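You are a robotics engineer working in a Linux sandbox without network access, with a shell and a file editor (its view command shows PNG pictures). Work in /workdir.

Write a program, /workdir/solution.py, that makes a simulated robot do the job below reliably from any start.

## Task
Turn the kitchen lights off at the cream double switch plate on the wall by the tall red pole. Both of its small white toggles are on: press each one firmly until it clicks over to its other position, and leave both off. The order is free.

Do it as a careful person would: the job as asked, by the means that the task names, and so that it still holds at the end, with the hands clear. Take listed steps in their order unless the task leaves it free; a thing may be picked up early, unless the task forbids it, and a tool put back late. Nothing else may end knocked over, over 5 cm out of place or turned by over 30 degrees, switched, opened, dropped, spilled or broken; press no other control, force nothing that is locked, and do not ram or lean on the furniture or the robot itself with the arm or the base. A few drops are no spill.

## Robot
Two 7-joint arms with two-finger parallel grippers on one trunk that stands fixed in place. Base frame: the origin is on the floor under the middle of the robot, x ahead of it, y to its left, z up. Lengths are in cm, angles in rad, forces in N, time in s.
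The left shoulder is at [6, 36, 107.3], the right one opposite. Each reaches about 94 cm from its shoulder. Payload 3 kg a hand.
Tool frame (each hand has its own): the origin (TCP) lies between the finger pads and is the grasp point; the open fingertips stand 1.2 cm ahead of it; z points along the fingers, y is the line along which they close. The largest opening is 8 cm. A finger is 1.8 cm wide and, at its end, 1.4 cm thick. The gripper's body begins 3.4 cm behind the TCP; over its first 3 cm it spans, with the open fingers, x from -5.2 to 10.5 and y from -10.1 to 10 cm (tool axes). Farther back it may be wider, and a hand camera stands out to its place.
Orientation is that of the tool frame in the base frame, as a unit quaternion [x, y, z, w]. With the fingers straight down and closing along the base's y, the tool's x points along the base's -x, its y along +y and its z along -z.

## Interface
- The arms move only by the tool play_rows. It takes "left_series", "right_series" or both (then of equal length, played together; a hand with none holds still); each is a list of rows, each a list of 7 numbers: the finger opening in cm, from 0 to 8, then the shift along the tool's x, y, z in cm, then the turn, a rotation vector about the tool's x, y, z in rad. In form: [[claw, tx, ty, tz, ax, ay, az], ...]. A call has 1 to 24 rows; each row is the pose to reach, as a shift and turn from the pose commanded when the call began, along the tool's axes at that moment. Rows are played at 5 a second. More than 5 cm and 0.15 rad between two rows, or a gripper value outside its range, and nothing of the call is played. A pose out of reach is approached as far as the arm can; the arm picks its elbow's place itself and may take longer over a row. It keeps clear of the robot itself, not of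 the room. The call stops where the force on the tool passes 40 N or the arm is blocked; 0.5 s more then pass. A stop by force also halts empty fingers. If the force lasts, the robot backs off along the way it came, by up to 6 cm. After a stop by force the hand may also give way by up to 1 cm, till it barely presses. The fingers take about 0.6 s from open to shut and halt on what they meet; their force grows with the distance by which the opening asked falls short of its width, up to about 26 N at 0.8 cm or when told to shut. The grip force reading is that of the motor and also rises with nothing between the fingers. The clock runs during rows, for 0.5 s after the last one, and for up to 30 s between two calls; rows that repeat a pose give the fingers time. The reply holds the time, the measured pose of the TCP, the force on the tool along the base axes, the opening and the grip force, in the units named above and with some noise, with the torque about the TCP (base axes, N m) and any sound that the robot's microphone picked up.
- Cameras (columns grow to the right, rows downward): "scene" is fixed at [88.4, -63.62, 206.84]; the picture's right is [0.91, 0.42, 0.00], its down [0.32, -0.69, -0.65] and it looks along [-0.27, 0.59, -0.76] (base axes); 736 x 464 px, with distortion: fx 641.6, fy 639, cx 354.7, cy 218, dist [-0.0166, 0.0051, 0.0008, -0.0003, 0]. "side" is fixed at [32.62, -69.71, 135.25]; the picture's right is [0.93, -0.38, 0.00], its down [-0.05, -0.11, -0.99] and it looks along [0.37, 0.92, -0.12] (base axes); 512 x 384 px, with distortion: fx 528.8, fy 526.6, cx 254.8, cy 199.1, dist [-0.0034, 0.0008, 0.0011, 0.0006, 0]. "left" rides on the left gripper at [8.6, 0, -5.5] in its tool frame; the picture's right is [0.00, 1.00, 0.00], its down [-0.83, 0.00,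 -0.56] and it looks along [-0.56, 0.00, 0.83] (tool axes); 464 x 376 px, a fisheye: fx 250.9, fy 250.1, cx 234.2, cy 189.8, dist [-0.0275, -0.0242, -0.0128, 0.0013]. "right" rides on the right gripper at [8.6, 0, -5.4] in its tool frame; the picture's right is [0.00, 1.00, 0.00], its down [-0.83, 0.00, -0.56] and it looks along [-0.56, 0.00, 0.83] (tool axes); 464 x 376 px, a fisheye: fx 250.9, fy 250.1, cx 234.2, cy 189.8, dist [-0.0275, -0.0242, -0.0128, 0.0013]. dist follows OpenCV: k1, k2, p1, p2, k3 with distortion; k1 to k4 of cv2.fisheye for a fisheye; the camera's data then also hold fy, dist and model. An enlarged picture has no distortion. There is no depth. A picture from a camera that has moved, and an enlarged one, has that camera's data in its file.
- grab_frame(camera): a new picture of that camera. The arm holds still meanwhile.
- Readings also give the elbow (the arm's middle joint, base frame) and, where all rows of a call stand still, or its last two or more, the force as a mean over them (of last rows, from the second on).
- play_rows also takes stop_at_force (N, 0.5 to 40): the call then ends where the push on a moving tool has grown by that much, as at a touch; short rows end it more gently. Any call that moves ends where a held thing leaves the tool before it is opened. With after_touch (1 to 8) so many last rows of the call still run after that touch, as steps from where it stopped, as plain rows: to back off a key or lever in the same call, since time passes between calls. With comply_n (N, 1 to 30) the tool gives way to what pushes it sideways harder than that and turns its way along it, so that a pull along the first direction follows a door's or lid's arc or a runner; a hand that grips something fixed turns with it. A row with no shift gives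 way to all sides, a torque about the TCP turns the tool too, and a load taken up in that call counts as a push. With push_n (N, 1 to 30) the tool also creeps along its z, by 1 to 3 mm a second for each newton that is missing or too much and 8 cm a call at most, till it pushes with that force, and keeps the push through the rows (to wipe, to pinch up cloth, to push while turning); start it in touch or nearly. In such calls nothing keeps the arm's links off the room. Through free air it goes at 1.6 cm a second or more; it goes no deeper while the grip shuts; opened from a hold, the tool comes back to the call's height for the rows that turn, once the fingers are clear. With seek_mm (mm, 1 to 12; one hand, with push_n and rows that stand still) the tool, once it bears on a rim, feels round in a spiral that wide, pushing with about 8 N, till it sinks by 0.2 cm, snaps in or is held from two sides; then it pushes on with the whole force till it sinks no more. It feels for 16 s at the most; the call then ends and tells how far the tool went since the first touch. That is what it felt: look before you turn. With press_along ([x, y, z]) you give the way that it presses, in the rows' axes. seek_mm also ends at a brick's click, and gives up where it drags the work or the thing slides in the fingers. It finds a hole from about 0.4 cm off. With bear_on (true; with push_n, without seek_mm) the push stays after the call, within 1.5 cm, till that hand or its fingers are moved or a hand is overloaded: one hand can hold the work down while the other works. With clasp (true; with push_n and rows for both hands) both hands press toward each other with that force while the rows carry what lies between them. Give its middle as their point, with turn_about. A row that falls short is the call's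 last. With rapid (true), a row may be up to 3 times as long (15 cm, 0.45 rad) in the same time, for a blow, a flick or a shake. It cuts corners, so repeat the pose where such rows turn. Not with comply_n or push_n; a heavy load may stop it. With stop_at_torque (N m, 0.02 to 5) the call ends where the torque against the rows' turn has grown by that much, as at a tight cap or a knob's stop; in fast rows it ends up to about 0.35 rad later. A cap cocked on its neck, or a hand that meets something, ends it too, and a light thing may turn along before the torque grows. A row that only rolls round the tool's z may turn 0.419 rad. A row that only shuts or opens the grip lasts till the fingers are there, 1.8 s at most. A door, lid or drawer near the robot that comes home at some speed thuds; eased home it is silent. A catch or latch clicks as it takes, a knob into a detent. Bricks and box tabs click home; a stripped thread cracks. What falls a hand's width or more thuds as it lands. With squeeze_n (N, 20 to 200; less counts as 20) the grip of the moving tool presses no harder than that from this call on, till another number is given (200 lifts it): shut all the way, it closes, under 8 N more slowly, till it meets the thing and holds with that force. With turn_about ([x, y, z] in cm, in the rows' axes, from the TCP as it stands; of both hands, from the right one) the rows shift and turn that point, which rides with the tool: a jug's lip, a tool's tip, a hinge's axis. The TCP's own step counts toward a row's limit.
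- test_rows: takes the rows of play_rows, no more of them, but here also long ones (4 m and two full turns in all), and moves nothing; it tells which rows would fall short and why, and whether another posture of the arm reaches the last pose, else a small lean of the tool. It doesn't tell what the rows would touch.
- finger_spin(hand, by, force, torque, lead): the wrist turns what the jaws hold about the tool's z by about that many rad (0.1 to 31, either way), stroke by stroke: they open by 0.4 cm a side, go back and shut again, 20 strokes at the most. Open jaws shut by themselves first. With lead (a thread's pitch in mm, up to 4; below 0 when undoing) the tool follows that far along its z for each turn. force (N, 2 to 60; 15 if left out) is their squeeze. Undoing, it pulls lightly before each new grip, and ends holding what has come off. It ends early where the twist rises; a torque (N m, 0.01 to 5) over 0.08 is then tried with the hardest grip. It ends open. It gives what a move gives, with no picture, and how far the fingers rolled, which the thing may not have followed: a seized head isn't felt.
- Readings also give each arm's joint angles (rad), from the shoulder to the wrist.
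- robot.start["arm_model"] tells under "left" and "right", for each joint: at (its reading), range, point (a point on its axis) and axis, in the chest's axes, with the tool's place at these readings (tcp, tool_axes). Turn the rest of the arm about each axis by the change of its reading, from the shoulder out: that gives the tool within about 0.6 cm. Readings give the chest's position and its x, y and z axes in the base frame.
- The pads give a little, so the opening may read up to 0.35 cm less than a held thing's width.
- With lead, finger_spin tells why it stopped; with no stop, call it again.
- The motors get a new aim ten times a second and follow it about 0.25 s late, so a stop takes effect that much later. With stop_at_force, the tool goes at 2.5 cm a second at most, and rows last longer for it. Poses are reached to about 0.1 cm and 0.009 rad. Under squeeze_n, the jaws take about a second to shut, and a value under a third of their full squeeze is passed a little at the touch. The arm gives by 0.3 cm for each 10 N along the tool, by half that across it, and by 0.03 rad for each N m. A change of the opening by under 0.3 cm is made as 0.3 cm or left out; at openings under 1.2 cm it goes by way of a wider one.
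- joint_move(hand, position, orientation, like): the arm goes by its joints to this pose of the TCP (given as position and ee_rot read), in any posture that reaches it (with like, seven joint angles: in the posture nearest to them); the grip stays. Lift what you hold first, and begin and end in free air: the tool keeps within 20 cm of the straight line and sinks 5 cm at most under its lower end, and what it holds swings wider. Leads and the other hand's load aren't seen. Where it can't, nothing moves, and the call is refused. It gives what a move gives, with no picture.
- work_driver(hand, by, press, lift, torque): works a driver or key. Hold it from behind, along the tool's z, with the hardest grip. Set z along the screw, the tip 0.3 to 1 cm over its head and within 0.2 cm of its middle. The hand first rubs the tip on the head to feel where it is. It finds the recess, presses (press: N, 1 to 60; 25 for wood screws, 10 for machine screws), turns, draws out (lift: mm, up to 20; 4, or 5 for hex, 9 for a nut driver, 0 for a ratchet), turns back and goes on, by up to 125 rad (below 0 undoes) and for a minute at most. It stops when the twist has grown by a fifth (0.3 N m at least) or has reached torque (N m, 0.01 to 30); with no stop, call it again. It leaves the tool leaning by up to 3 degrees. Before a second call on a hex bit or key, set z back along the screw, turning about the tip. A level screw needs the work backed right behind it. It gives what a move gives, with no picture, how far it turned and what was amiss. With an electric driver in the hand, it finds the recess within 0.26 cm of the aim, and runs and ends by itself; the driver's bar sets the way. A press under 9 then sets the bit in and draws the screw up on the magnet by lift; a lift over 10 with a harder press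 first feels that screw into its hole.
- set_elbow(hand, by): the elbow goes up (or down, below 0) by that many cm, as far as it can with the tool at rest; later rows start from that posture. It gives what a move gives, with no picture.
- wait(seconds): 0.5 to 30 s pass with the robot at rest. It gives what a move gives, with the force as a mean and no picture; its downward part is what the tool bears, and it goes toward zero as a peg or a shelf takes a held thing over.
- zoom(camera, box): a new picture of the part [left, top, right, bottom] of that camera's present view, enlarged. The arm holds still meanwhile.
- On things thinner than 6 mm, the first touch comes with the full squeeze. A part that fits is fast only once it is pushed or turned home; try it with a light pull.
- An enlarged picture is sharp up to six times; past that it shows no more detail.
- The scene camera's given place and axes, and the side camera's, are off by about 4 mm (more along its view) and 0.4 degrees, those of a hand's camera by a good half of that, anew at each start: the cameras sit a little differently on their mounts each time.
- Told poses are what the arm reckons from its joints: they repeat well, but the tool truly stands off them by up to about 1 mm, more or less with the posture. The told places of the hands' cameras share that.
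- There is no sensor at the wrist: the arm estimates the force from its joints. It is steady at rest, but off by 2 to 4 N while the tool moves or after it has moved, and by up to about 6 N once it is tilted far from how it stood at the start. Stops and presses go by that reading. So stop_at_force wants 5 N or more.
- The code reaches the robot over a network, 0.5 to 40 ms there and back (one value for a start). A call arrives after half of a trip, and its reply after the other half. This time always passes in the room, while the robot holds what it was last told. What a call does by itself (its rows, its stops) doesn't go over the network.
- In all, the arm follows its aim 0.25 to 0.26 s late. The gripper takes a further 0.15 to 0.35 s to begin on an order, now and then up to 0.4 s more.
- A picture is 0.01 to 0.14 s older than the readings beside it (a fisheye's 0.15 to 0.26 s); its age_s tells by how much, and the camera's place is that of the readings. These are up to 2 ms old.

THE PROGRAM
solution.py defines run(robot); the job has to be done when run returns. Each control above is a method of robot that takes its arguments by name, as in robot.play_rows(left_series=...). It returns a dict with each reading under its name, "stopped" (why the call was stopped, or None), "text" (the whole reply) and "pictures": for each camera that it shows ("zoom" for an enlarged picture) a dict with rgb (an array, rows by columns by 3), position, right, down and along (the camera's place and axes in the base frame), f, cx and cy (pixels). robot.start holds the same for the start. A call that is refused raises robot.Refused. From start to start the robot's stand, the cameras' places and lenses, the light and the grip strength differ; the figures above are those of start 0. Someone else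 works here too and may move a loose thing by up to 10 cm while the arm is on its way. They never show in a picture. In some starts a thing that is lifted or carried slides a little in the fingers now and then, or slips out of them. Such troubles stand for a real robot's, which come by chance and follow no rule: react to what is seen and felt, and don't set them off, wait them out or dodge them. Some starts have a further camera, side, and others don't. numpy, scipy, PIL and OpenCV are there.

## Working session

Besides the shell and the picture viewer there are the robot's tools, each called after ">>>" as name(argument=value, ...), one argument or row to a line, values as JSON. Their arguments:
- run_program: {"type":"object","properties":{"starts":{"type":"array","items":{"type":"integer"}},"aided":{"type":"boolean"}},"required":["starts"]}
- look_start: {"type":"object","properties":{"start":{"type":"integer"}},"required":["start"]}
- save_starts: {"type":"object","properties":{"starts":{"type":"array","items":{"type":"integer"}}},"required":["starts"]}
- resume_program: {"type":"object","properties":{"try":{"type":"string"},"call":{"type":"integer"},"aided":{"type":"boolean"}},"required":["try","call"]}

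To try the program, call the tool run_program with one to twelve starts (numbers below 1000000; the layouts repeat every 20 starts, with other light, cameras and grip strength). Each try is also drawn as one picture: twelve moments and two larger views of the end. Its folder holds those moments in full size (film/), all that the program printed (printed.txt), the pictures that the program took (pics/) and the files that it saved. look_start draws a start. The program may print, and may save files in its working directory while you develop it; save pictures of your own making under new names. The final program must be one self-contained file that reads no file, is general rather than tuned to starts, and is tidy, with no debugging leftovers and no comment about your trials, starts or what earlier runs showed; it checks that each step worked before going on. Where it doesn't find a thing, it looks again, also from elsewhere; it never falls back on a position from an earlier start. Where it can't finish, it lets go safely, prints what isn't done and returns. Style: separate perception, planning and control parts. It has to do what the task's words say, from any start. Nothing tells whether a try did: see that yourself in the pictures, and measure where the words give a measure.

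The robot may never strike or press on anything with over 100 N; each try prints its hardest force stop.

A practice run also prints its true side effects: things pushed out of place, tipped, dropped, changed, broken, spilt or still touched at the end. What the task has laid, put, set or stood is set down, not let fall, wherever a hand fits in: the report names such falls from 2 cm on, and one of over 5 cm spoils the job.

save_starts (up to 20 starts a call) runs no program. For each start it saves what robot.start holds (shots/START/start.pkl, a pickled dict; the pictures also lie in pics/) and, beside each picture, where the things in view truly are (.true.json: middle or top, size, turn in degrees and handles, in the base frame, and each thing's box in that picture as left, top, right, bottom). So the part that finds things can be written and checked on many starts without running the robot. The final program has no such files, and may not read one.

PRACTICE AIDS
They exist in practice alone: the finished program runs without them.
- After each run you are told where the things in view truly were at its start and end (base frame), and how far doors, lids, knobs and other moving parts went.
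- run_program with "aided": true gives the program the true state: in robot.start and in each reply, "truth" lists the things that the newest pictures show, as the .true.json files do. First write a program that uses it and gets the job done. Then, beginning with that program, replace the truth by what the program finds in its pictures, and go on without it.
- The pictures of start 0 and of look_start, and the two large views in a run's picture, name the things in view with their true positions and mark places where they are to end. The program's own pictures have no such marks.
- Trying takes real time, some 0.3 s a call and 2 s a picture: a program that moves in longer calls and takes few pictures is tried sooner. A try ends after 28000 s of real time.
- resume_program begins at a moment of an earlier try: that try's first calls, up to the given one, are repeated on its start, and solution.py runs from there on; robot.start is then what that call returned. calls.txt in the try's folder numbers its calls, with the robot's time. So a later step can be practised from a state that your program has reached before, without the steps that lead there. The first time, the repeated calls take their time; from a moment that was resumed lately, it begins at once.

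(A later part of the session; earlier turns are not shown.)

View /workdir/dev/v.png

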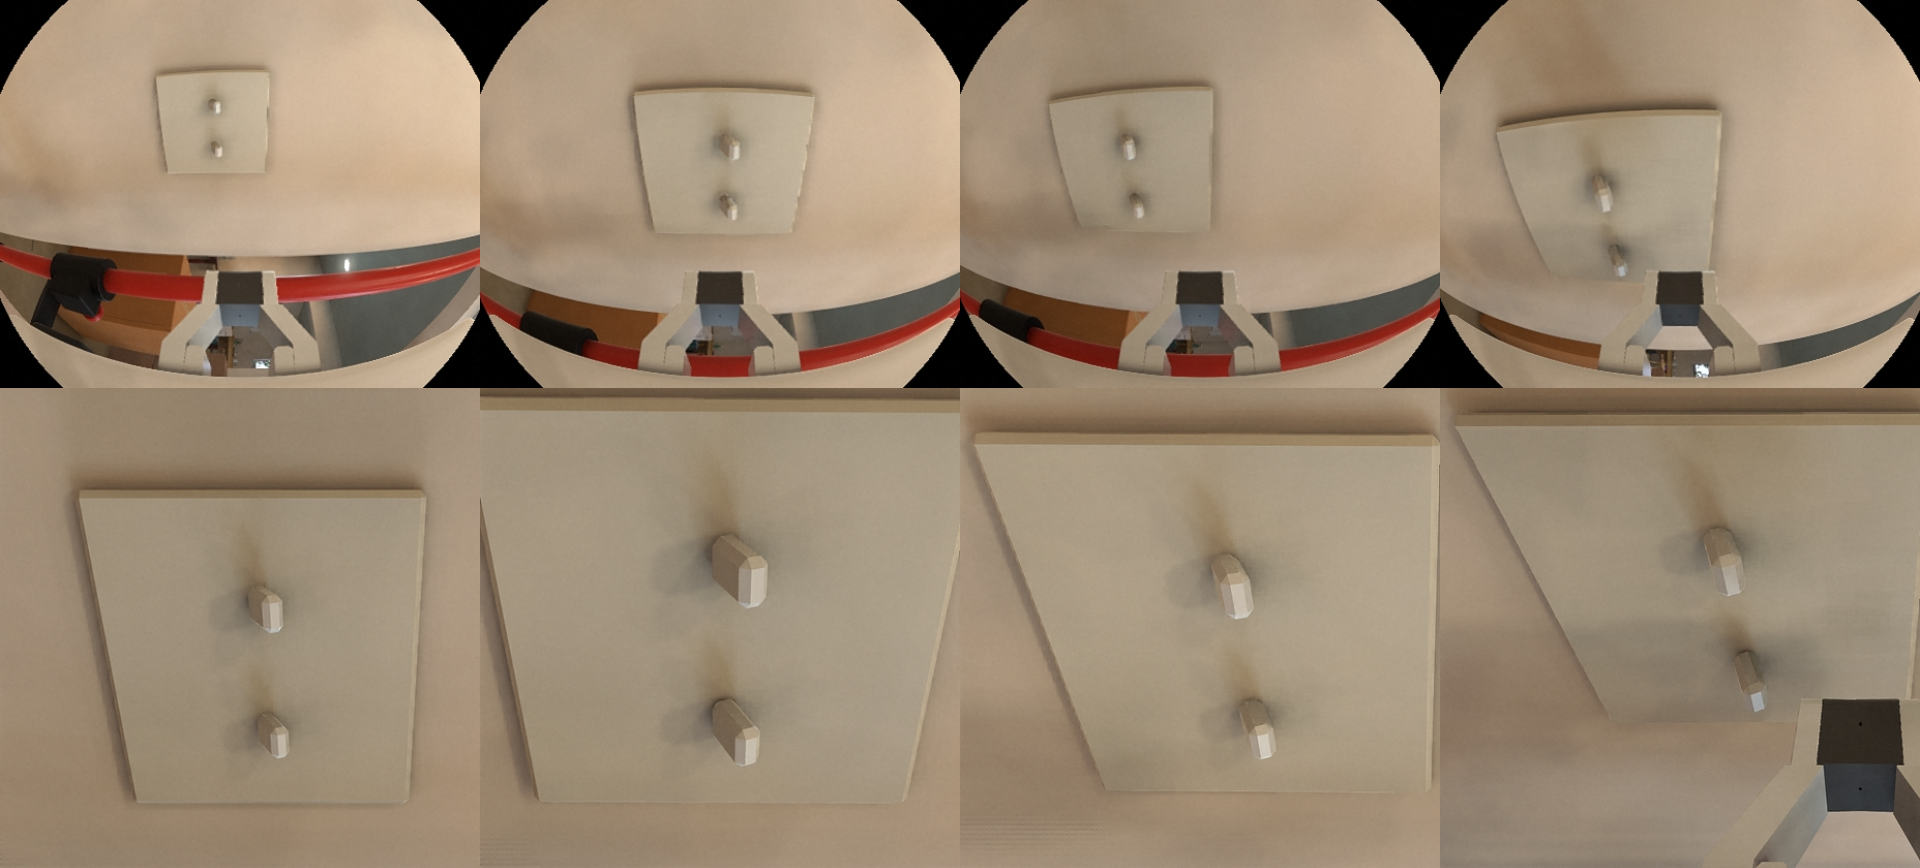

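```bash
cd /workdir; cat > solution.py <<'E'
import numpy as np, pickle
from scipy.spatial.transform import Rotation as Rot
np.set_printoptions(precision=2,suppress=True,linewidth=200)
UP=np.array([0,0,1.])
class Arm:
    def __init__(s,robot,h): s.r=robot;s.h=h;s.st=robot.start
    def pose(s): return np.array(s.st[s.h+'_position']),Rot.from_quat(s.st[s.h+'_ee_rot']).as_matrix()
    def play(s,d,rv,step,**k):
        n=min(24,max(1,int(np.ceil(max(np.linalg.norm(d)/step,np.linalg.norm(rv)/.09)))))
        rows=[[0,*map(float,d*k/n),*map(float,rv*k/n)] for k in range(1,n+1)]
        s.st=s.r.play_rows(**{s.h+'_series':rows},**k); return s.st
    def go(s,P,R,step=2.5,**k):
        p,r=s.pose(); s.play(r.T@(P-p),Rot.from_matrix(r.T@R).as_rotvec(),step,**k)
        print('go err',s.pose()[0]-P,s.st['stopped'],s.st[s.h+'_joint angles'])
    def shift(s,d,step=1,**k):
        return s.play(s.pose()[1].T@d,np.zeros(3),step,**k)
def box(p,X,half):
    d=X-p['position']; x,y,z=d@p['right'],d@p['down'],d@p['along']; r=np.hypot(x,y); th=np.arctan2(r,z)
    u=p['cx']+p['f']*th*x/r; v=p['cy']+p['f']*th*y/r; half=p['f']*half/np.linalg.norm(d)
    H,W=p['rgb'].shape[:2]
    return [int(max(0,u-half)),int(max(0,v-half)),int(min(W,u+half)),int(min(H,v+half))]
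def run(robot):
    T={t['name']:t for t in robot.start['truth']}
    a=np.array(T['front kitchen light switch']['pivot']);b=np.array(T['back kitchen light switch']['pivot'])
    rng=np.random.default_rng(int(robot.start['left_position'][0]*100))
    c=(a+b)/2; n=np.array([1,1,0])/2**.5; t=np.cross(n,UP)
    def frame(e):
        nn=Rot.from_rotvec([0,0,e]).apply(n); return np.c_[np.cross(UP,nn),UP,nn]
    A=Arm(robot,'right'); R=frame(rng.normal()*.06); S=[]
    def look(tag,cc,half):
        p=robot.grab_frame(camera='right'); f=p['pictures']['right']
        z=robot.zoom(camera='right',box=box(f,cc,half)); S.append(dict(tag=tag,frame=f,zoom=z['pictures']['zoom'],truth=p['truth'],a=a,b=b))
    cc=c+rng.normal(size=3)*1.0
    A.go(cc-20*n+7*UP,R); look('far',cc,11)
    R=frame(rng.normal()*.03); cc=c+rng.normal(size=3)*.4
    A.go(cc-11*n+8*UP,R); look('high',cc,8.5)
    A.go(cc-11*n,R); look('level',cc,8.5)
    for x in (a,b):
        x=x+rng.normal(size=3)*.15
        A.go(x-3.2*n+3.3*UP,R)
        r=A.shift(3*n,step=.15,stop_at_force=8); p=A.pose()[0]; print('touch',(p-c)@n,r['right_contact_force'],r['stopped'])
        gap=rng.uniform(.5,.9)
        A.go(np.r_[(p-gap*n)[:2],x[2]+2.9],R); f0=np.array(A.st['right_contact_force'])
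        print('gap',gap,(A.pose()[0]-c)@np.c_[t,n,UP])
        for k in range(12):
            r=A.shift(-(1.0 if k==0 else .15)*UP,step=.15); f=np.array(r['right_contact_force'])-f0
            print('  z',(A.pose()[0]-c)@np.c_[t,n,UP],f@np.c_[t,n,UP],r.get('heard'),[(y['now']) for y in r.get('truth',[]) if 'kitchen' in y['name']])
            if r.get('heard') or f[2]>25: break
        A.shift(-3*n)
        A.go(cc-11*n,R); look('level',cc,8.5)
    A.go(cc-20*n+7*UP,R); look('far',cc,11)
    pickle.dump(S,open('looks.pkl','wb'))
E
```

```text
(no output)
```

>>> run_program(
  starts=[1,2,3,4,5,6,7,9,10,13,16,19],
  aided=true,
)

```text
start 1: the program ran to its end; ended at 31 s after 31 calls; force stops 0; side effects: none; picture: runs/003_start1/film.png
truly, at the start (base frame, cm): front kitchen light switch middle [77.3, 9.8, 109.4], turned to 25.0 degrees (shut -25.0, open 25.0); back kitchen light switch middle [80.5, 6.6, 109.4], turned to 25.0 degrees (shut -25.0, open 25.0)
truly, at the end (base frame, cm): front kitchen light switch middle [77.3, 9.8, 108.6], turned to -25.0 degrees (shut -25.0, open 25.0); back kitchen light switch middle [80.5, 6.6, 108.6], turned to -24.9 degrees (shut -25.0, open 25.0); line laser middle [75.0, -19.2, 91.8], turned to 0.0 degrees (shut -80.0, open 60.0); laser bracket middle [84.1, -10.1, 90.1], slid to -0.0 (shut -20.0, open 79.0); bracket clamp knob middle [87.3, -13.7, 90.5], turned to -0.0 degrees (shut 0.0, open 120.0)
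truly, parts that move: front kitchen light switch turns from -25 (shut) to 25 (open) degrees: 25 at the start, -25 to 25 on the way, -25 at the end; back kitchen light switch turns from -25 (shut) to 25 (open) degrees: 25 at the start, -24.9 to 25 on the way, -24.9 at the end; line laser turns from -80 (shut) to 60 (open) degrees: 0 at the start, 0 to 0 on the way, 0 at the end; laser bracket slides from -200 (shut) to 790 (open) mm: -0 at the start, -0 to -0 on the way, -0 at the end; bracket clamp knob turns from 0 (shut) to 120 (open) degrees: -0 at the start, -0 to -0 on the way, -0 at the end
go err [ 0.02 -0.09  0.06] None [0.3, 0.075, 0.052, 2.114, 2.386, 0.773, -0.979]
go err [-0.04  0.08 -0.13] None [0.398, 0.276, 0.105, 1.789, 2.576, 0.553, -1.105]
go err [ 0.02  0.02 -0.02] None [0.393, 0.37, 0.089, 1.861, 2.66, 0.714, -1.227]
go err [-0.06  0.03  0.07] None [0.469, 0.553, 0.105, 1.477, 2.646, 0.49, -1.182]
touch -1.2445079348883272 [-2.8, 0.3, 0.7] stopped in row 14 (right hand): the force on the tool changed by as much as was asked; the commanded pose now lies on the row's line, as far along as the tool got
go err [0.06 0.01 0.02] None [0.478, 0.59, 0.101, 1.428, 2.644, 0.482, -1.18]
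gap 0.8239196445132992 [-2.43 -2.02  2.77]
  z [-2.4  -2.11  2.21] [-2.05 -5.73  8.9 ] None [22.7, 25.0]
  z [-2.4  -2.14  2.16] [-2.05 -6.15 10.6 ] None [21.5, 25.0]
  z [-2.39 -2.23  1.73] [-1.48 -7.71  5.1 ] None [2.9, 25.0]
  z [-2.42 -2.04  1.31] [ 1.48 -1.77  0.2 ] click [-25.0, 25.0]
go err [-0.05 -0.01  0.08] None [0.4, 0.363, 0.082, 1.862, 2.658, 0.703, -1.227]
go err [-0.05 -0.01 -0.06] None [0.426, 0.588, 0.086, 1.436, 2.527, 0.517, -1.07]
touch -1.2232947314527263 [-2.0, -0.9, -0.1] stopped in row 16 (right hand): the force on the tool changed by as much as was asked; the commanded pose now lies on the row's line, as far along as the tool got
go err [ 0.01 -0.06 -0.  ] None [0.438, 0.627, 0.08, 1.382, 2.543, 0.496, -1.079]
gap 0.8855267938829685 [ 2.22 -2.15  2.54]
  z [ 2.13 -2.04  1.54] [ 2.4  -1.41  1.8 ] click [-25.0, -22.6]
go err [ 0.01 -0.05 -0.07] None [0.398, 0.368, 0.082, 1.861, 2.658, 0.705, -1.22]
go err [-0.06  0.03  0.  ] None [0.356, 0.035, 0.075, 2.138, 2.564, 0.682, -1.103]

start 2: the program ran to its end; ended at 34 s after 32 calls; force stops 0; side effects: none; picture: runs/003_start2/film.png
truly, at the start (base frame, cm): front kitchen light switch middle [84.3, 2.7, 109.4], turned to 25.0 degrees (shut -25.0, open 25.0); back kitchen light switch middle [87.6, -0.5, 109.4], turned to 25.0 degrees (shut -25.0, open 25.0); laser switch middle [82.6, -25.8, 97.2], turned to -25.0 degrees (shut -25.0, open 25.0)
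truly, at the end (base frame, cm): front kitchen light switch middle [84.3, 2.7, 108.6], turned to -24.9 degrees (shut -25.0, open 25.0); back kitchen light switch middle [87.6, -0.5, 108.6], turned to -25.0 degrees (shut -25.0, open 25.0); laser switch middle [82.6, -25.8, 97.2], turned to -25.0 degrees (shut -25.0, open 25.0); line laser middle [82.1, -26.3, 91.8], turned to 0.0 degrees (shut -80.0, open 60.0); laser bracket middle [91.1, -17.2, 90.1], slid to -0.0 (shut -20.0, open 79.0); bracket clamp knob middle [94.3, -20.8, 90.5], turned to -0.0 degrees (shut 0.0, open 120.0)
truly, parts that move: front kitchen light switch turns from -25 (shut) to 25 (open) degrees: 25 at the start, -24.9 to 25 on the way, -24.9 at the end; back kitchen light switch turns from -25 (shut) to 25 (open) degrees: 25 at the start, -25 to 25 on the way, -25 at the end; laser switch turns from -25 (shut) to 25 (open) degrees: -25 at the start, -25 to -25 on the way, -25 at the end; line laser turns from -80 (shut) to 60 (open) degrees: 0 at the start, 0 to 0 on the way, 0 at the end; laser bracket slides from -200 (shut) to 790 (open) mm: -0 at the start, -0 to -0 on the way, -0 at the end; bracket clamp knob turns from 0 (shut) to 120 (open) degrees: -0 at the start, -0 to -0 on the way, -0 at the end
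go err [0.   0.   0.01] None [0.185, 0.168, 0.044, 1.988, 2.313, 0.771, -0.916]
go err [-0.05 -0.01 -0.01] None [0.272, 0.4, 0.086, 1.632, 2.344, 0.595, -0.904]
go err [-0.03  0.05 -0.02] None [0.265, 0.489, 0.077, 1.688, 2.468, 0.714, -1.058]
go err [ 0.01  0.05 -0.04] None [0.361, 0.648, 0.094, 1.342, 2.421, 0.504, -0.979]
touch -1.301076477383258 [-2.2, -1.6, -1.3] stopped in row 16 (right hand): the force on the tool changed by as much as was asked; the commanded pose now lies on the row's line, as far along as the tool got
go err [ 0.01  0.01 -0.07] None [0.372, 0.695, 0.093, 1.278, 2.412, 0.489, -0.967]
gap 0.6858331090559887 [-2.28 -1.97  2.75]
  z [-2.25 -2.04  1.97] [ 0.28 -0.99  1.8 ] None [9.2, 25.0]
  z [-2.28 -1.99  1.67] [ 1.13 -0.85  1.7 ] None [0.9, 25.0]
  z [-2.29 -1.99  1.46] [0.85 1.13 0.1 ] click [-24.9, 25.0]
go err [-0.03  0.04 -0.01] None [0.26, 0.489, 0.08, 1.689, 2.457, 0.716, -1.054]
go err [ 0.06 -0.03 -0.12] None [0.321, 0.714, 0.073, 1.25, 2.3, 0.522, -0.857]
touch -1.2869343417595216 [0.2, -2.1, -1.9] stopped in row 16 (right hand): the force on the tool changed by as much as was asked; the commanded pose now lies on the row's line, as far along as the tool got
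go err [0.04 0.   0.03] None [0.333, 0.766, 0.072, 1.171, 2.288, 0.499, -0.838]
gap 0.6553210109120606 [ 2.63 -1.91  2.83]
  z [ 2.67 -1.95  1.83] [-0.49 -0.64  0.7 ] None [-24.9, 5.0]
  z [ 2.67 -1.99  1.68] [-0.35 -0.78  1.7 ] None [-24.9, 0.2]
  z [ 2.68 -1.97  1.43] [ 0.07 -1.06 -0.7 ] click [-24.9, -25.0]
go err [-0.06 -0.06 -0.01] None [0.25, 0.487, 0.093, 1.689, 2.445, 0.709, -1.056]
go err [ 0.01 -0.08 -0.04] None [0.183, 0.171, 0.08, 1.983, 2.356, 0.744, -0.946]

start 3: the program ran to its end; ended at 36 s after 37 calls; force stops 0; side effects: none; picture: runs/003_start3/film.png
truly, at the start (base frame, cm): front kitchen light switch middle [80.8, 6.3, 109.4], turned to 25.0 degrees (shut -25.0, open 25.0); back kitchen light switch middle [84.1, 3.0, 109.4], turned to 25.0 degrees (shut -25.0, open 25.0)
truly, at the end (base frame, cm): front kitchen light switch middle [80.8, 6.3, 108.6], turned to -25.0 degrees (shut -25.0, open 25.0); back kitchen light switch middle [84.1, 3.0, 108.6], turned to -25.0 degrees (shut -25.0, open 25.0); laser switch middle [79.0, -22.2, 97.2], turned to -25.0 degrees (shut -25.0, open 25.0); line laser middle [78.6, -22.7, 91.8], turned to 0.0 degrees (shut -80.0, open 60.0); laser bracket middle [87.6, -13.7, 90.1], slid to -0.0 (shut -20.0, open 79.0); bracket clamp knob middle [90.8, -17.3, 90.5], turned to -0.0 degrees (shut 0.0, open 120.0)
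truly, parts that move: front kitchen light switch turns from -25 (shut) to 25 (open) degrees: 25 at the start, -25 to 25 on the way, -25 at the end; back kitchen light switch turns from -25 (shut) to 25 (open) degrees: 25 at the start, -25 to 25 on the way, -25 at the end; laser switch turns from -25 (shut) to 25 (open) degrees: -25 at the start, -25 to -25 on the way, -25 at the end; line laser turns from -80 (shut) to 60 (open) degrees: 0 at the start, 0 to 0 on the way, 0 at the end; laser bracket slides from -200 (shut) to 790 (open) mm: -0 at the start, -0 to -0 on the way, -0 at the end; bracket clamp knob turns from 0 (shut) to 120 (open) degrees: -0 at the start, -0 to -0 on the way, -0 at the end
go err [-0.01 -0.02  0.03] None [0.333, 0.08, 0.031, 2.096, 2.461, 0.735, -1.031]
go err [ 0.05  0.01 -0.1 ] None [0.374, 0.342, 0.047, 1.707, 2.496, 0.56, -1.021]
go err [-0.02  0.05  0.04] None [0.372, 0.429, 0.031, 1.777, 2.613, 0.705, -1.171]
go err [-0.01 -0.1  -0.07] None [0.454, 0.588, 0.054, 1.421, 2.599, 0.485, -1.114]
touch -1.2727922061357897 [0.3, -1.2, -0.7] stopped in row 15 (right hand): the force on the tool changed by as much as was asked; the commanded pose now lies on the row's line, as far along as the tool got
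go err [ 0.12 -0.03  0.04] None [0.461, 0.634, 0.054, 1.36, 2.599, 0.475, -1.105]
gap 0.734753448551653 [-2.37 -1.94  2.9 ]
  z [-2.4  -1.99  2.27] [ 1.13 -0.57  5.7 ] None [23.1, 25.0]
  z [-2.4  -2.01  2.23] [ 1.34 -0.78  7.1 ] None [22.4, 25.0]
  z [-2.39 -2.08  2.12] [ 0.64 -2.9   7.7 ] None [17.7, 25.0]
  z [-2.4  -2.21  1.8 ] [ 0.14 -6.65  7.3 ] None [7.4, 25.0]
  z [-2.36 -2.16  1.65] [-0.42 -5.23  5.9 ] None [0.5, 25.0]
  z [-2.34 -2.09  1.21] [ 1.63 -2.9   3.7 ] click [-25.0, 25.0]
go err [-0.    0.04 -0.  ] None [0.372, 0.429, 0.031, 1.773, 2.597, 0.7, -1.152]
go err [-0.   -0.05  0.01] None [0.414, 0.635, 0.037, 1.351, 2.492, 0.496, -1.011]
touch -1.3010764773832468 [2.2, -1.5, -1.3] stopped in row 15 (right hand): the force on the tool changed by as much as was asked; the commanded pose now lies on the row's line, as far along as the tool got
go err [-0.    0.03 -0.04] None [0.417, 0.681, 0.04, 1.286, 2.47, 0.483, -0.977]
gap 0.6864742047441537 [ 2.18 -1.97  3.09]
  z [ 2.2  -1.99  2.31] [-2.26 -2.97  2.4 ] None [-25.0, 23.2]
  z [ 2.19 -2.05  2.18] [-1.91 -4.17  2.9 ] None [-25.0, 18.4]
  z [ 2.28 -2.01  1.76] [-0.99 -1.41 -1.  ] None [-25.0, 2.7]
  z [ 2.28 -1.98  1.74] [-0.92 -1.2   0.1 ] None [-25.0, 2.6]
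  z [ 2.16 -1.94  1.46] [-1.41 -0.57 -1.7 ] click [-25.0, -25.0]
go err [-0.06 -0.03 -0.01] None [0.367, 0.428, 0.037, 1.78, 2.608, 0.71, -1.169]
go err [0.   0.08 0.08] None [0.316, 0.106, 0.028, 2.056, 2.489, 0.698, -1.044]

start 4: the program ran to its end; ended at 35 s after 35 calls; force stops 0; side effects: none; picture: runs/003_start4/film.png
truly, at the start (base frame, cm): front kitchen light switch middle [77.3, 2.7, 109.4], turned to 25.0 degrees (shut -25.0, open 25.0); back kitchen light switch middle [80.5, -0.5, 109.4], turned to 25.0 degrees (shut -25.0, open 25.0)
truly, at the end (base frame, cm): front kitchen light switch middle [77.3, 2.7, 108.6], turned to -25.0 degrees (shut -25.0, open 25.0); back kitchen light switch middle [80.5, -0.5, 108.6], turned to -25.0 degrees (shut -25.0, open 25.0); line laser middle [75.0, -26.2, 91.8], turned to 0.0 degrees (shut -80.0, open 60.0); laser bracket middle [84.1, -17.2, 90.1], slid to -0.0 (shut -20.0, open 79.0); bracket clamp knob middle [87.3, -20.8, 90.5], turned to -0.0 degrees (shut 0.0, open 120.0)
truly, parts that move: front kitchen light switch turns from -25 (shut) to 25 (open) degrees: 25 at the start, -25 to 25 on the way, -25 at the end; back kitchen light switch turns from -25 (shut) to 25 (open) degrees: 25 at the start, -25 to 25 on the way, -25 at the end; line laser turns from -80 (shut) to 60 (open) degrees: 0 at the start, 0 to 0 on the way, 0 at the end; laser bracket slides from -200 (shut) to 790 (open) mm: -0 at the start, -0 to -0 on the way, -0 at the end; bracket clamp knob turns from 0 (shut) to 120 (open) degrees: -0 at the start, -0 to -0 on the way, -0 at the end
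go err [ 0.05 -0.02  0.  ] None [0.459, -0.052, -0.185, 2.218, 2.351, 0.757, -0.953]
go err [-0.01  0.04  0.03] None [0.496, 0.187, -0.138, 1.927, 2.429, 0.684, -0.949]
go err [ 0.02 -0.05 -0.02] None [0.476, 0.29, -0.14, 1.99, 2.522, 0.827, -1.079]
go err [-0.02  0.06  0.01] None [0.539, 0.429, -0.099, 1.684, 2.555, 0.639, -1.04]
touch -1.265721138323922 [-0.8, 0.3, -1.1] stopped in row 17 (right hand): the force on the tool changed by as much as was asked; the commanded pose now lies on the row's line, as far along as the tool got
go err [ 0.02  0.03 -0.1 ] None [0.543, 0.478, -0.096, 1.623, 2.576, 0.625, -1.044]
gap 0.5560564073969717 [-2.21 -1.78  2.79]
  z [-2.23 -1.83  2.25] [-0.21 -3.61  6.8 ] None [21.8, 25.0]
  z [-2.21 -1.93  2.05] [ 0.42 -4.67  5.2 ] None [14.7, 25.0]
  z [-2.19 -1.94  1.73] [ 0.71 -3.68  2.8 ] None [2.3, 25.0]
  z [-2.2  -1.83  1.4 ] [ 0.85 -3.25  0.4 ] click [-25.0, 25.0]
go err [-0.    0.02  0.06] None [0.463, 0.29, -0.126, 1.988, 2.512, 0.831, -1.077]
go err [ 0.08 -0.04 -0.04] None [0.487, 0.475, -0.108, 1.625, 2.466, 0.66, -0.956]
touch -1.251579002700191 [0.7, 0.6, -1.8] stopped in row 17 (right hand): the force on the tool changed by as much as was asked; the commanded pose now lies on the row's line, as far along as the tool got
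go err [-0.01  0.03 -0.01] None [0.49, 0.517, -0.103, 1.564, 2.459, 0.634, -0.939]
gap 0.6305183628433828 [ 2.   -1.87  3.  ]
  z [ 1.99 -1.92  2.29] [-0.14 -2.55  4.2 ] None [-25.0, 22.3]
  z [ 1.99 -1.92  2.27] [-1.2  -4.31  5.5 ] None [-25.0, 22.2]
  z [ 2.06 -1.89  1.71] [ 0.42 -1.41  1.9 ] None [-25.0, 1.4]
  z [ 2.04 -1.85  1.7 ] [ 0.49 -0.64  3.1 ] None [-25.0, 1.7]
  z [ 2.04 -1.87  1.42] [-0.35 -1.77  2.1 ] click [-25.0, -25.0]
go err [ 0.05 -0.04 -0.01] None [0.45, 0.29, -0.11, 1.986, 2.524, 0.819, -1.087]
go err [-0.04 -0.08 -0.08] None [0.412, -0.033, -0.133, 2.238, 2.395, 0.791, -0.995]

start 5: the program ran to its end; ended at 38 s after 37 calls; force stops 0; side effects: none; picture: runs/003_start5/film.png
truly, at the start (base frame, cm): front kitchen light switch middle [77.3, 9.8, 109.4], turned to 25.0 degrees (shut -25.0, open 25.0); back kitchen light switch middle [80.5, 6.5, 109.4], turned to 25.0 degrees (shut -25.0, open 25.0); line laser middle [75.0, -19.2, 91.8], turned to 0.0 degrees (shut -80.0, open 60.0)
truly, at the end (base frame, cm): front kitchen light switch middle [77.3, 9.8, 108.6], turned to -25.0 degrees (shut -25.0, open 25.0); back kitchen light switch middle [80.5, 6.5, 108.6], turned to -25.0 degrees (shut -25.0, open 25.0); line laser middle [75.0, -19.2, 91.8], turned to 0.0 degrees (shut -80.0, open 60.0); laser bracket middle [84.1, -10.1, 90.1], slid to -0.0 (shut -20.0, open 79.0); bracket clamp knob middle [87.3, -13.8, 90.5], turned to -0.0 degrees (shut 0.0, open 120.0)
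truly, parts that move: front kitchen light switch turns from -25 (shut) to 25 (open) degrees: 25 at the start, -25 to 25 on the way, -25 at the end; back kitchen light switch turns from -25 (shut) to 25 (open) degrees: 25 at the start, -25 to 25 on the way, -25 at the end; line laser turns from -80 (shut) to 60 (open) degrees: 0 at the start, 0 to 0 on the way, 0 at the end; laser bracket slides from -200 (shut) to 790 (open) mm: -0 at the start, -0 to -0 on the way, -0 at the end; bracket clamp knob turns from 0 (shut) to 120 (open) degrees: -0 at the start, -0 to -0 on the way, -0 at the end
go err [0.02 0.05 0.06] None [0.363, 0.106, 0.026, 2.082, 2.365, 0.784, -0.962]
go err [-0.   -0.08 -0.17] None [0.429, 0.283, 0.058, 1.768, 2.494, 0.564, -1.026]
go err [0.01 0.06 0.01] None [0.428, 0.372, 0.045, 1.834, 2.608, 0.703, -1.162]
go err [-0.04 -0.02  0.05] None [0.494, 0.534, 0.066, 1.506, 2.597, 0.52, -1.119]
touch -1.2445079348883183 [0.4, 3.8, -0.5] stopped in row 19 (right hand): the force on the tool changed by as much as was asked; the commanded pose now lies on the row's line, as far along as the tool got
go err [-0.04  0.04 -0.02] None [0.506, 0.593, 0.063, 1.421, 2.592, 0.496, -1.112]
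gap 0.5709584089163118 [-2.45 -1.81  2.96]
  z [-2.48 -1.86  2.28] [-2.47 -4.03  4.8 ] None [21.8, 25.0]
  z [-2.42 -1.9   1.86] [-0.78 -3.32  1.8 ] None [5.2, 25.0]
  z [-2.43 -1.82  1.76] [-0.99 -1.84  3.  ] None [3.4, 25.0]
  z [-2.42 -1.81  1.47] [-0.99 -0.85  0.5 ] click [-24.9, 25.0]
go err [-0.    0.06  0.05] None [0.424, 0.37, 0.045, 1.836, 2.59, 0.707, -1.155]
go err [-0.07  0.   -0.06] None [0.447, 0.565, 0.049, 1.466, 2.475, 0.55, -1.012]
touch -1.2657211383239162 [-1.5, 3.0, -2.7] stopped in row 19 (right hand): the force on the tool changed by as much as was asked; the commanded pose now lies on the row's line, as far along as the tool got
go err [-0.05  0.09 -0.03] None [0.461, 0.632, 0.047, 1.368, 2.485, 0.517, -1.005]
gap 0.5873557796606389 [ 2.24 -1.83  3.  ]
  z [ 2.29 -1.91  2.31] [ 1.06 -0.21  4.5 ] None [-25.0, 23.8]
  z [ 2.29 -1.92  2.27] [ 0.35 -3.04  6.8 ] None [-25.0, 23.3]
  z [ 2.3  -1.86  2.25] [ 0.35 -3.18  8.6 ] None [-25.0, 23.1]
  z [ 2.3  -1.87  2.21] [ 0.21 -3.75  9.9 ] None [-25.0, 22.3]
  z [ 2.29 -2.04  1.96] [-0.42 -6.08  8.4 ] None [-25.0, 12.2]
  z [ 2.28 -1.96  1.69] [-0.07 -3.61  7.1 ] None [-25.0, 1.0]
  z [ 2.31 -1.94  1.3 ] [ 2.05 -0.64  4.5 ] click [-25.0, -25.0]
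go err [ 0.02 -0.09 -0.06] None [0.419, 0.37, 0.051, 1.838, 2.592, 0.705, -1.157]
go err [0.01 0.   0.01] None [0.377, 0.042, 0.042, 2.112, 2.498, 0.686, -1.051]

start 6: the program ran to its end; ended at 35 s after 36 calls; force stops 0; side effects: none; picture: runs/003_start6/film.png
truly, at the start (base frame, cm): front kitchen light switch middle [84.3, 2.7, 109.4], turned to 25.0 degrees (shut -25.0, open 25.0); back kitchen light switch middle [87.6, -0.5, 109.4], turned to 25.0 degrees (shut -25.0, open 25.0)
truly, at the end (base frame, cm): front kitchen light switch middle [84.3, 2.7, 108.6], turned to -25.0 degrees (shut -25.0, open 25.0); back kitchen light switch middle [87.6, -0.5, 108.6], turned to -25.0 degrees (shut -25.0, open 25.0); laser switch middle [82.6, -25.8, 97.2], turned to -25.0 degrees (shut -25.0, open 25.0); line laser middle [82.1, -26.2, 91.8], turned to 0.0 degrees (shut -80.0, open 60.0); laser bracket middle [91.1, -17.2, 90.1], slid to -0.0 (shut -20.0, open 79.0); bracket clamp knob middle [94.3, -20.8, 90.5], turned to -0.0 degrees (shut 0.0, open 120.0)
truly, parts that move: front kitchen light switch turns from -25 (shut) to 25 (open) degrees: 25 at the start, -25 to 25 on the way, -25 at the end; back kitchen light switch turns from -25 (shut) to 25 (open) degrees: 25 at the start, -25 to 25 on the way, -25 at the end; laser switch turns from -25 (shut) to 25 (open) degrees: -25 at the start, -25 to -25 on the way, -25 at the end; line laser turns from -80 (shut) to 60 (open) degrees: 0 at the start, 0 to 0 on the way, 0 at the end; laser bracket slides from -200 (shut) to 790 (open) mm: -0 at the start, -0 to -0 on the way, -0 at the end; bracket clamp knob turns from 0 (shut) to 120 (open) degrees: -0 at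 the start, -0 to -0 on the way, -0 at the end
go err [ 0.04 -0.12  0.04] None [0.389, 0.155, -0.133, 1.976, 2.295, 0.771, -0.869]
go err [-0.03  0.1  -0.01] None [0.428, 0.401, -0.099, 1.634, 2.309, 0.663, -0.81]
go err [0.03 0.01 0.02] None [0.408, 0.49, -0.094, 1.689, 2.416, 0.777, -0.953]
go err [-0.06  0.06 -0.09] None [0.469, 0.648, -0.073, 1.358, 2.367, 0.595, -0.846]
touch -1.265721138323931 [-1.2, 0.8, 0.2] stopped in row 15 (right hand): the force on the tool changed by as much as was asked; the commanded pose now lies on the row's line, as far along as the tool got
go err [ 0.   -0.01  0.02] None [0.475, 0.695, -0.072, 1.29, 2.358, 0.576, -0.831]
gap 0.5828456447791668 [-2.15 -1.85  2.93]
  z [-2.17 -1.85  2.19] [ 1.2  -0.64  5.6 ] None [23.6, 25.0]
  z [-2.17 -1.85  2.18] [-0.07 -3.04  6.2 ] None [23.6, 25.0]
  z [-2.16 -1.88  2.11] [ 0.   -3.54  8.7 ] None [22.6, 25.0]
  z [-2.17 -1.97  1.98] [-0.85 -5.52  8.8 ] None [17.6, 25.0]
  z [-2.06 -1.85  1.28] [ 1.91 -3.46  2.2 ] click [-25.0, 25.0]
go err [ 0.04  0.05 -0.02] None [0.391, 0.49, -0.075, 1.688, 2.41, 0.773, -0.955]
go err [-0.05  0.02  0.  ] None [0.414, 0.714, -0.082, 1.264, 2.264, 0.62, -0.742]
touch -1.2445079348883321 [-0.7, 0.4, -0.6] stopped in row 16 (right hand): the force on the tool changed by as much as was asked; the commanded pose now lies on the row's line, as far along as the tool got
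go err [-0.    0.04 -0.03] None [0.419, 0.764, -0.079, 1.19, 2.257, 0.6, -0.726]
gap 0.6318964647050794 [ 2.52 -1.85  2.86]
  z [ 2.5  -1.89  2.18] [-0.85 -2.97  4.8 ] None [-25.0, 23.4]
  z [ 2.5  -1.89  2.16] [-0.71 -3.11  6.2 ] None [-25.0, 23.4]
  z [ 2.49 -1.94  2.07] [-0.71 -3.54  8.6 ] None [-25.0, 21.9]
  z [ 2.51 -2.03  1.66] [-0.35 -3.75  4.5 ] None [-25.0, 3.8]
  z [ 2.61 -1.85  1.24] [ 0.92 -0.49  1.7 ] click [-25.0, -25.0]
go err [-0.03 -0.01  0.06] None [0.368, 0.487, -0.047, 1.689, 2.403, 0.766, -0.96]
go err [0.02 0.01 0.03] None [0.321, 0.173, -0.065, 1.977, 2.297, 0.78, -0.887]

start 7: the program ran to its end; ended at 38 s after 40 calls; force stops 0; side effects: none; picture: runs/003_start7/film.png
truly, at the start (base frame, cm): front kitchen light switch middle [80.8, 6.3, 109.4], turned to 25.0 degrees (shut -25.0, open 25.0); back kitchen light switch middle [84.1, 3.0, 109.4], turned to 25.0 degrees (shut -25.0, open 25.0)
truly, at the end (base frame, cm): front kitchen light switch middle [80.8, 6.3, 108.6], turned to -25.0 degrees (shut -25.0, open 25.0); back kitchen light switch middle [84.1, 3.0, 108.6], turned to -25.0 degrees (shut -25.0, open 25.0); laser switch middle [79.0, -22.2, 97.2], turned to -25.0 degrees (shut -25.0, open 25.0); line laser middle [78.6, -22.7, 91.8], turned to 0.0 degrees (shut -80.0, open 60.0); laser bracket middle [87.6, -13.7, 90.1], slid to -0.0 (shut -20.0, open 79.0); bracket clamp knob middle [90.8, -17.3, 90.5], turned to -0.0 degrees (shut 0.0, open 120.0)
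truly, parts that move: front kitchen light switch turns from -25 (shut) to 25 (open) degrees: 25 at the start, -25 to 25 on the way, -25 at the end; back kitchen light switch turns from -25 (shut) to 25 (open) degrees: 25 at the start, -25 to 25 on the way, -25 at the end; laser switch turns from -25 (shut) to 25 (open) degrees: -25 at the start, -25 to -25 on the way, -25 at the end; line laser turns from -80 (shut) to 60 (open) degrees: 0 at the start, 0 to 0 on the way, 0 at the end; laser bracket slides from -200 (shut) to 790 (open) mm: -0 at the start, -0 to -0 on the way, -0 at the end; bracket clamp knob turns from 0 (shut) to 120 (open) degrees: -0 at the start, -0 to -0 on the way, -0 at the end
go err [ 0.   -0.09  0.09] None [0.358, 0.175, -0.04, 2.011, 2.334, 0.799, -0.929]
go err [ 0.04  0.05 -0.13] None [0.429, 0.318, -0.007, 1.724, 2.464, 0.581, -0.976]
go err [-0.02  0.02  0.03] None [0.422, 0.403, -0.017, 1.794, 2.578, 0.714, -1.119]
go err [ 0.   -0.03 -0.03] None [0.483, 0.578, 0.005, 1.445, 2.55, 0.527, -1.049]
touch -1.2657211383239237 [-2.1, -3.4, -2.5] stopped in row 18 (right hand): the force on the tool changed by as much as was asked; the commanded pose now lies on the row's line, as far along as the tool got
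go err [ 0.06  0.01 -0.03] None [0.492, 0.641, 0.005, 1.354, 2.539, 0.501, -1.033]
gap 0.5355927933564884 [-2.25 -1.75  2.79]
  z [-2.24 -1.79  2.21] [-0.14 -0.99  6.1 ] None [22.9, 25.0]
  z [-2.25 -1.81  2.16] [-0.21 -0.78  7.7 ] None [21.6, 25.0]
  z [-2.26 -1.96  1.91] [-0.57 -6.79  7.3 ] None [12.3, 25.0]
  z [-2.21 -1.92  1.61] [-0.64 -5.02  5.8 ] None [1.6, 25.0]
  z [-2.21 -1.92  1.57] [-0.07 -4.17  7.4 ] None [0.3, 25.0]
  z [-2.22 -1.91  1.28] [ 0.57 -5.37  5.9 ] click [-25.0, 25.0]
go err [ 0.05 -0.03  0.05] None [0.415, 0.403, -0.01, 1.792, 2.56, 0.712, -1.107]
go err [-0.02  0.06 -0.06] None [0.436, 0.625, -0.005, 1.377, 2.442, 0.539, -0.934]
touch -1.2798632739476554 [-1.9, -3.4, -2.6] stopped in row 18 (right hand): the force on the tool changed by as much as was asked; the commanded pose now lies on the row's line, as far along as the tool got
go err [-0.02  0.04 -0.03] None [0.445, 0.684, -0.005, 1.29, 2.412, 0.517, -0.908]
gap 0.6145916217169846 [ 2.24 -1.87  3.05]
  z [ 2.27 -1.89  2.26] [-0.28 -0.99  3.9 ] None [-25.0, 24.1]
  z [ 2.27 -1.89  2.24] [-1.56 -3.54  5.8 ] None [-25.0, 24.1]
  z [ 2.27 -1.9   2.22] [-1.34 -3.75  7.3 ] None [-25.0, 23.6]
  z [ 2.26 -1.91  2.17] [-1.41 -3.68  8.8 ] None [-25.0, 22.9]
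  z [ 2.26 -1.93  2.12] [-1.41 -4.1  10.3 ] None [-25.0, 21.6]
  z [ 2.29 -2.04  1.63] [-1.56 -4.67  6.2 ] None [-25.0, 1.2]
  z [ 2.29 -2.02  1.59] [-1.77 -6.15  8.5 ] None [-25.0, 0.9]
  z [ 2.33 -1.98  1.23] [-1.27 -5.09  5.9 ] click [-25.0, -25.0]
go err [-0.   -0.04  0.03] None [0.401, 0.401, 0.003, 1.796, 2.566, 0.714, -1.117]
go err [-0.03  0.07 -0.  ] None [0.36, 0.079, -0.007, 2.07, 2.456, 0.695, -1.009]

start 9: the program ran to its end; ended at 35 s after 36 calls; force stops 0; side effects: none; picture: runs/003_start9/film.png
truly, at the start (base frame, cm): front kitchen light switch middle [77.3, 9.8, 109.4], turned to 25.0 degrees (shut -25.0, open 25.0); back kitchen light switch middle [80.5, 6.6, 109.4], turned to 25.0 degrees (shut -25.0, open 25.0); laser switch middle [75.5, -18.7, 97.2], turned to -25.0 degrees (shut -25.0, open 25.0)
truly, at the end (base frame, cm): front kitchen light switch middle [77.3, 9.8, 108.6], turned to -25.0 degrees (shut -25.0, open 25.0); back kitchen light switch middle [80.5, 6.6, 108.6], turned to -25.0 degrees (shut -25.0, open 25.0); laser switch middle [75.5, -18.7, 97.2], turned to -25.0 degrees (shut -25.0, open 25.0); line laser middle [75.0, -19.2, 91.8], turned to 0.0 degrees (shut -80.0, open 60.0); laser bracket middle [84.1, -10.1, 90.1], slid to -0.0 (shut -20.0, open 79.0); bracket clamp knob middle [87.3, -13.7, 90.5], turned to -0.0 degrees (shut 0.0, open 120.0)
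truly, parts that move: front kitchen light switch turns from -25 (shut) to 25 (open) degrees: 25 at the start, -25 to 25 on the way, -25 at the end; back kitchen light switch turns from -25 (shut) to 25 (open) degrees: 25 at the start, -25 to 25 on the way, -25 at the end; laser switch turns from -25 (shut) to 25 (open) degrees: -25 at the start, -25 to -25 on the way, -25 at the end; line laser turns from -80 (shut) to 60 (open) degrees: 0 at the start, 0 to 0 on the way, 0 at the end; laser bracket slides from -200 (shut) to 790 (open) mm: -0 at the start, -0 to -0 on the way, -0 at the end; bracket clamp knob turns from 0 (shut) to 120 (open) degrees: -0 at the start, -0 to -0 on the way, -0 at the end
go err [0.02 0.03 0.04] None [0.436, 0.045, -0.051, 2.117, 2.452, 0.721, -1.016]
go err [-0.09  0.02 -0.11] None [0.492, 0.276, -0.01, 1.784, 2.555, 0.562, -1.047]
go err [ 0.11 -0.04  0.07] None [0.485, 0.368, -0.023, 1.852, 2.663, 0.716, -1.183]
go err [-0.02  0.04  0.01] None [0.552, 0.545, 0.0, 1.485, 2.663, 0.504, -1.148]
touch -1.2586500705120565 [-1.7, -4.7, -1.0] stopped in row 15 (right hand): the force on the tool changed by as much as was asked; the commanded pose now lies on the row's line, as far along as the tool got
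go err [ 0.07 -0.01  0.03] None [0.559, 0.59, -0.002, 1.422, 2.66, 0.489, -1.143]
gap 0.6730137546081533 [-2.31 -1.9   2.95]
  z [-2.3  -1.97  2.32] [-0.14 -2.55  8.4 ] None [21.8, 25.0]
  z [-2.31 -2.09  2.08] [-1.56 -6.65  5.7 ] None [13.2, 25.0]
  z [-2.31 -2.14  1.95] [-0.42 -6.65  5.6 ] None [7.7, 25.0]
  z [-2.31 -1.98  1.42] [ 0.64 -2.33  1.2 ] click [-25.0, 25.0]
go err [-0.01  0.01  0.04] None [0.483, 0.367, -0.021, 1.855, 2.66, 0.717, -1.183]
go err [ 0.01  0.09 -0.14] None [0.504, 0.592, -0.012, 1.426, 2.546, 0.522, -1.038]
touch -1.244507934888328 [-0.4, -3.9, -1.2] stopped in row 15 (right hand): the force on the tool changed by as much as was asked; the commanded pose now lies on the row's line, as far along as the tool got
go err [0.09 0.   0.02] None [0.508, 0.63, -0.012, 1.372, 2.546, 0.513, -1.028]
gap 0.6998708195561407 [ 2.31 -1.87  2.94]
  z [ 2.26 -1.93  2.33] [ 0.42 -1.56  6.5 ] None [-25.0, 22.5]
  z [ 2.26 -1.94  2.31] [ 0.49 -1.2   6.9 ] None [-25.0, 22.1]
  z [ 2.28 -2.08  2.04] [-1.34 -5.44  6.4 ] None [-25.0, 11.8]
  z [ 2.28 -2.07  1.93] [-0.99 -5.94  5.5 ] None [-25.0, 7.8]
  z [ 2.28 -2.11  1.74] [-0.42 -5.8   5.7 ] None [-25.0, 1.1]
  z [ 2.33 -1.98  1.38] [ 0.35 -2.62  3.5 ] click [-25.0, -25.0]
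go err [0.02 0.01 0.06] None [0.478, 0.367, -0.014, 1.848, 2.651, 0.702, -1.182]
go err [-0.03 -0.02 -0.12] None [0.442, 0.038, -0.023, 2.129, 2.56, 0.684, -1.103]

start 10: the program ran to its end; ended at 37 s after 37 calls; force stops 0; side effects: none; picture: runs/003_start10/film.png
truly, at the start (base frame, cm): front kitchen light switch middle [84.3, 2.7, 109.4], turned to 25.0 degrees (shut -25.0, open 25.0); back kitchen light switch middle [87.6, -0.5, 109.4], turned to 25.0 degrees (shut -25.0, open 25.0)
truly, at the end (base frame, cm): front kitchen light switch middle [84.3, 2.7, 108.6], turned to -24.9 degrees (shut -25.0, open 25.0); back kitchen light switch middle [87.6, -0.5, 108.6], turned to -25.0 degrees (shut -25.0, open 25.0); laser switch middle [82.6, -25.8, 97.2], turned to -25.0 degrees (shut -25.0, open 25.0); line laser middle [82.1, -26.3, 91.8], turned to 0.0 degrees (shut -80.0, open 60.0); laser bracket middle [91.1, -17.2, 90.1], slid to -0.0 (shut -20.0, open 79.0); bracket clamp knob middle [94.3, -20.8, 90.5], turned to -0.0 degrees (shut 0.0, open 120.0)
truly, parts that move: front kitchen light switch turns from -25 (shut) to 25 (open) degrees: 25 at the start, -24.9 to 25 on the way, -24.9 at the end; back kitchen light switch turns from -25 (shut) to 25 (open) degrees: 25 at the start, -25 to 25 on the way, -25 at the end; laser switch turns from -25 (shut) to 25 (open) degrees: -25 at the start, -25 to -25 on the way, -25 at the end; line laser turns from -80 (shut) to 60 (open) degrees: 0 at the start, 0 to 0 on the way, 0 at the end; laser bracket slides from -200 (shut) to 790 (open) mm: -0 at the start, -0 to -0 on the way, -0 at the end; bracket clamp knob turns from 0 (shut) to 120 (open) degrees: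 -0 at the start, -0 to -0 on the way, -0 at the end
go err [-0.    0.    0.11] None [0.326, 0.136, -0.087, 2.046, 2.398, 0.766, -0.97]
go err [-0.03  0.04 -0.13] None [0.379, 0.372, -0.042, 1.676, 2.34, 0.644, -0.866]
go err [-0.01 -0.    0.05] None [0.361, 0.461, -0.042, 1.731, 2.435, 0.766, -0.998]
go err [ 0.04  0.06 -0.04] None [0.436, 0.644, -0.021, 1.36, 2.395, 0.565, -0.897]
touch -1.2586500705120593 [-2.0, -1.2, 2.9] stopped in row 16 (right hand): the force on the tool changed by as much as was asked; the commanded pose now lies on the row's line, as far along as the tool got
go err [ 0.02 -0.01  0.04] None [0.445, 0.691, -0.021, 1.29, 2.402, 0.539, -0.894]
gap 0.6995534081353546 [-2.16 -1.94  2.88]
  z [-2.21 -2.06  2.11] [-1.06 -3.89  4.8 ] None [18.3, 25.0]
  z [-2.14 -2.    1.77] [ 0.35 -1.63  3.  ] None [5.2, 25.0]
  z [-2.15 -2.04  1.6 ] [ 0.42 -1.56  4.1 ] None [0.2, 25.0]
  z [-2.1  -1.93  1.39] [ 0.49 -0.92  1.8 ] click [-24.9, 25.0]
go err [ 0.07 -0.02  0.05] None [0.351, 0.463, -0.03, 1.728, 2.438, 0.763, -1.007]
go err [ 0.01 -0.01  0.01] None [0.387, 0.712, -0.033, 1.25, 2.271, 0.574, -0.764]
touch -1.3222896808188513 [-2.1, -1.6, 2.5] stopped in row 14 (right hand): the force on the tool changed by as much as was asked; the commanded pose now lies on the row's line, as far along as the tool got
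go err [0.   0.   0.05] None [0.394, 0.761, -0.031, 1.183, 2.271, 0.56, -0.761]
gap 0.5533648932143423 [ 2.51 -1.87  3.18]
  z [ 2.53 -1.85  2.31] [-0.92 -0.78  2.6 ] None [-24.9, 24.9]
  z [ 2.53 -1.87  2.27] [-1.2  -1.63  4.5 ] None [-24.9, 24.2]
  z [ 2.54 -1.89  2.24] [-2.83 -4.81  6.2 ] None [-24.9, 23.5]
  z [ 2.53 -1.9   2.21] [-2.62 -4.74  8.6 ] None [-24.9, 23.4]
  z [ 2.54 -1.92  2.17] [-2.19 -5.16  9.7 ] None [-24.9, 22.6]
  z [ 2.53 -1.95  2.09] [-2.69 -6.36 10.4 ] None [-24.9, 19.9]
  z [ 2.58 -2.02  1.39] [-0.21 -1.48  1.5 ] click [-24.9, -16.8]
go err [-0.05  0.04  0.08] None [0.328, 0.459, -0.003, 1.731, 2.435, 0.759, -1.016]
go err [ 0.06 -0.08 -0.06] None [0.276, 0.147, -0.019, 2.014, 2.327, 0.771, -0.908]

start 13: the program ran to its end; ended at 35 s after 35 calls; force stops 0; side effects: none; picture: runs/003_start13/film.png
truly, at the start (base frame, cm): front kitchen light switch middle [84.3, 2.7, 109.4], turned to 25.0 degrees (shut -25.0, open 25.0); back kitchen light switch middle [87.6, -0.5, 109.4], turned to 25.0 degrees (shut -25.0, open 25.0); laser switch middle [82.6, -25.8, 97.2], turned to -25.0 degrees (shut -25.0, open 25.0)
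truly, at the end (base frame, cm): front kitchen light switch middle [84.3, 2.7, 108.6], turned to -25.0 degrees (shut -25.0, open 25.0); back kitchen light switch middle [87.6, -0.5, 108.6], turned to -24.9 degrees (shut -25.0, open 25.0); laser switch middle [82.6, -25.8, 97.2], turned to -25.0 degrees (shut -25.0, open 25.0); line laser middle [82.1, -26.3, 91.8], turned to 0.0 degrees (shut -80.0, open 60.0); laser bracket middle [91.1, -17.2, 90.1], slid to -0.0 (shut -20.0, open 79.0); bracket clamp knob middle [94.3, -20.8, 90.5], turned to -0.0 degrees (shut 0.0, open 120.0)
truly, parts that move: front kitchen light switch turns from -25 (shut) to 25 (open) degrees: 25 at the start, -25 to 25 on the way, -25 at the end; back kitchen light switch turns from -25 (shut) to 25 (open) degrees: 25 at the start, -24.9 to 25 on the way, -24.9 at the end; laser switch turns from -25 (shut) to 25 (open) degrees: -25 at the start, -25 to -25 on the way, -25 at the end; line laser turns from -80 (shut) to 60 (open) degrees: 0 at the start, 0 to 0 on the way, 0 at the end; laser bracket slides from -200 (shut) to 790 (open) mm: -0 at the start, -0 to -0 on the way, -0 at the end; bracket clamp knob turns from 0 (shut) to 120 (open) degrees: -0 at the start, -0 to -0 on the way, -0 at the end
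go err [0.06 0.01 0.08] None [0.204, 0.176, 0.082, 1.96, 2.321, 0.738, -0.918]
go err [-0.05  0.01 -0.08] None [0.262, 0.387, 0.101, 1.637, 2.318, 0.604, -0.887]
go err [-0.01  0.01  0.04] None [0.253, 0.476, 0.093, 1.695, 2.421, 0.719, -1.033]
go err [-0.01  0.02 -0.1 ] None [0.346, 0.649, 0.108, 1.347, 2.358, 0.525, -0.932]
touch -1.265721138323927 [-1.2, -1.0, 0.9] stopped in row 16 (right hand): the force on the tool changed by as much as was asked; the commanded pose now lies on the row's line, as far along as the tool got
go err [-0.01  0.12 -0.07] None [0.36, 0.695, 0.106, 1.281, 2.367, 0.501, -0.935]
gap 0.7563349241099113 [-2.39 -1.94  2.74]
  z [-2.41 -2.02  2.26] [ 0.42 -0.57  7.6 ] None [22.7, 25.0]
  z [-2.41 -2.03  2.23] [ 0.71 -0.    9.5 ] None [22.4, 25.0]
  z [-2.39 -2.12  2.04] [-0.64 -5.44  7.4 ] None [15.2, 25.0]
  z [-2.38 -2.19  1.79] [-0.42 -6.93  8.2 ] None [3.9, 25.0]
  z [-2.36 -2.09  1.61] [ 1.48 -2.62  8.2 ] None [0.7, 25.0]
  z [-2.39 -2.11  1.25] [ 0.57 -2.69  5.2 ] click [-25.0, 25.0]
go err [ 0.06 -0.01  0.07] None [0.248, 0.476, 0.098, 1.691, 2.407, 0.716, -1.025]
go err [-0.07  0.01 -0.03] None [0.307, 0.703, 0.089, 1.269, 2.265, 0.546, -0.84]
touch -1.2374368670764644 [-0.5, -1.4, -0.5] stopped in row 17 (right hand): the force on the tool changed by as much as was asked; the commanded pose now lies on the row's line, as far along as the tool got
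go err [-0.05  0.05 -0.05] None [0.321, 0.757, 0.089, 1.19, 2.25, 0.524, -0.819]
gap 0.7595216242683327 [ 2.24 -2.    2.79]
  z [ 2.32 -2.04  1.85] [ 0.57 -2.83  2.  ] None [-25.0, 6.0]
  z [ 2.31 -2.04  1.67] [ 1.06 -1.06  3.  ] None [-25.0, 1.0]
  z [ 2.28 -2.04  1.45] [ 1.06 -1.34  0.9 ] click [-25.0, -24.9]
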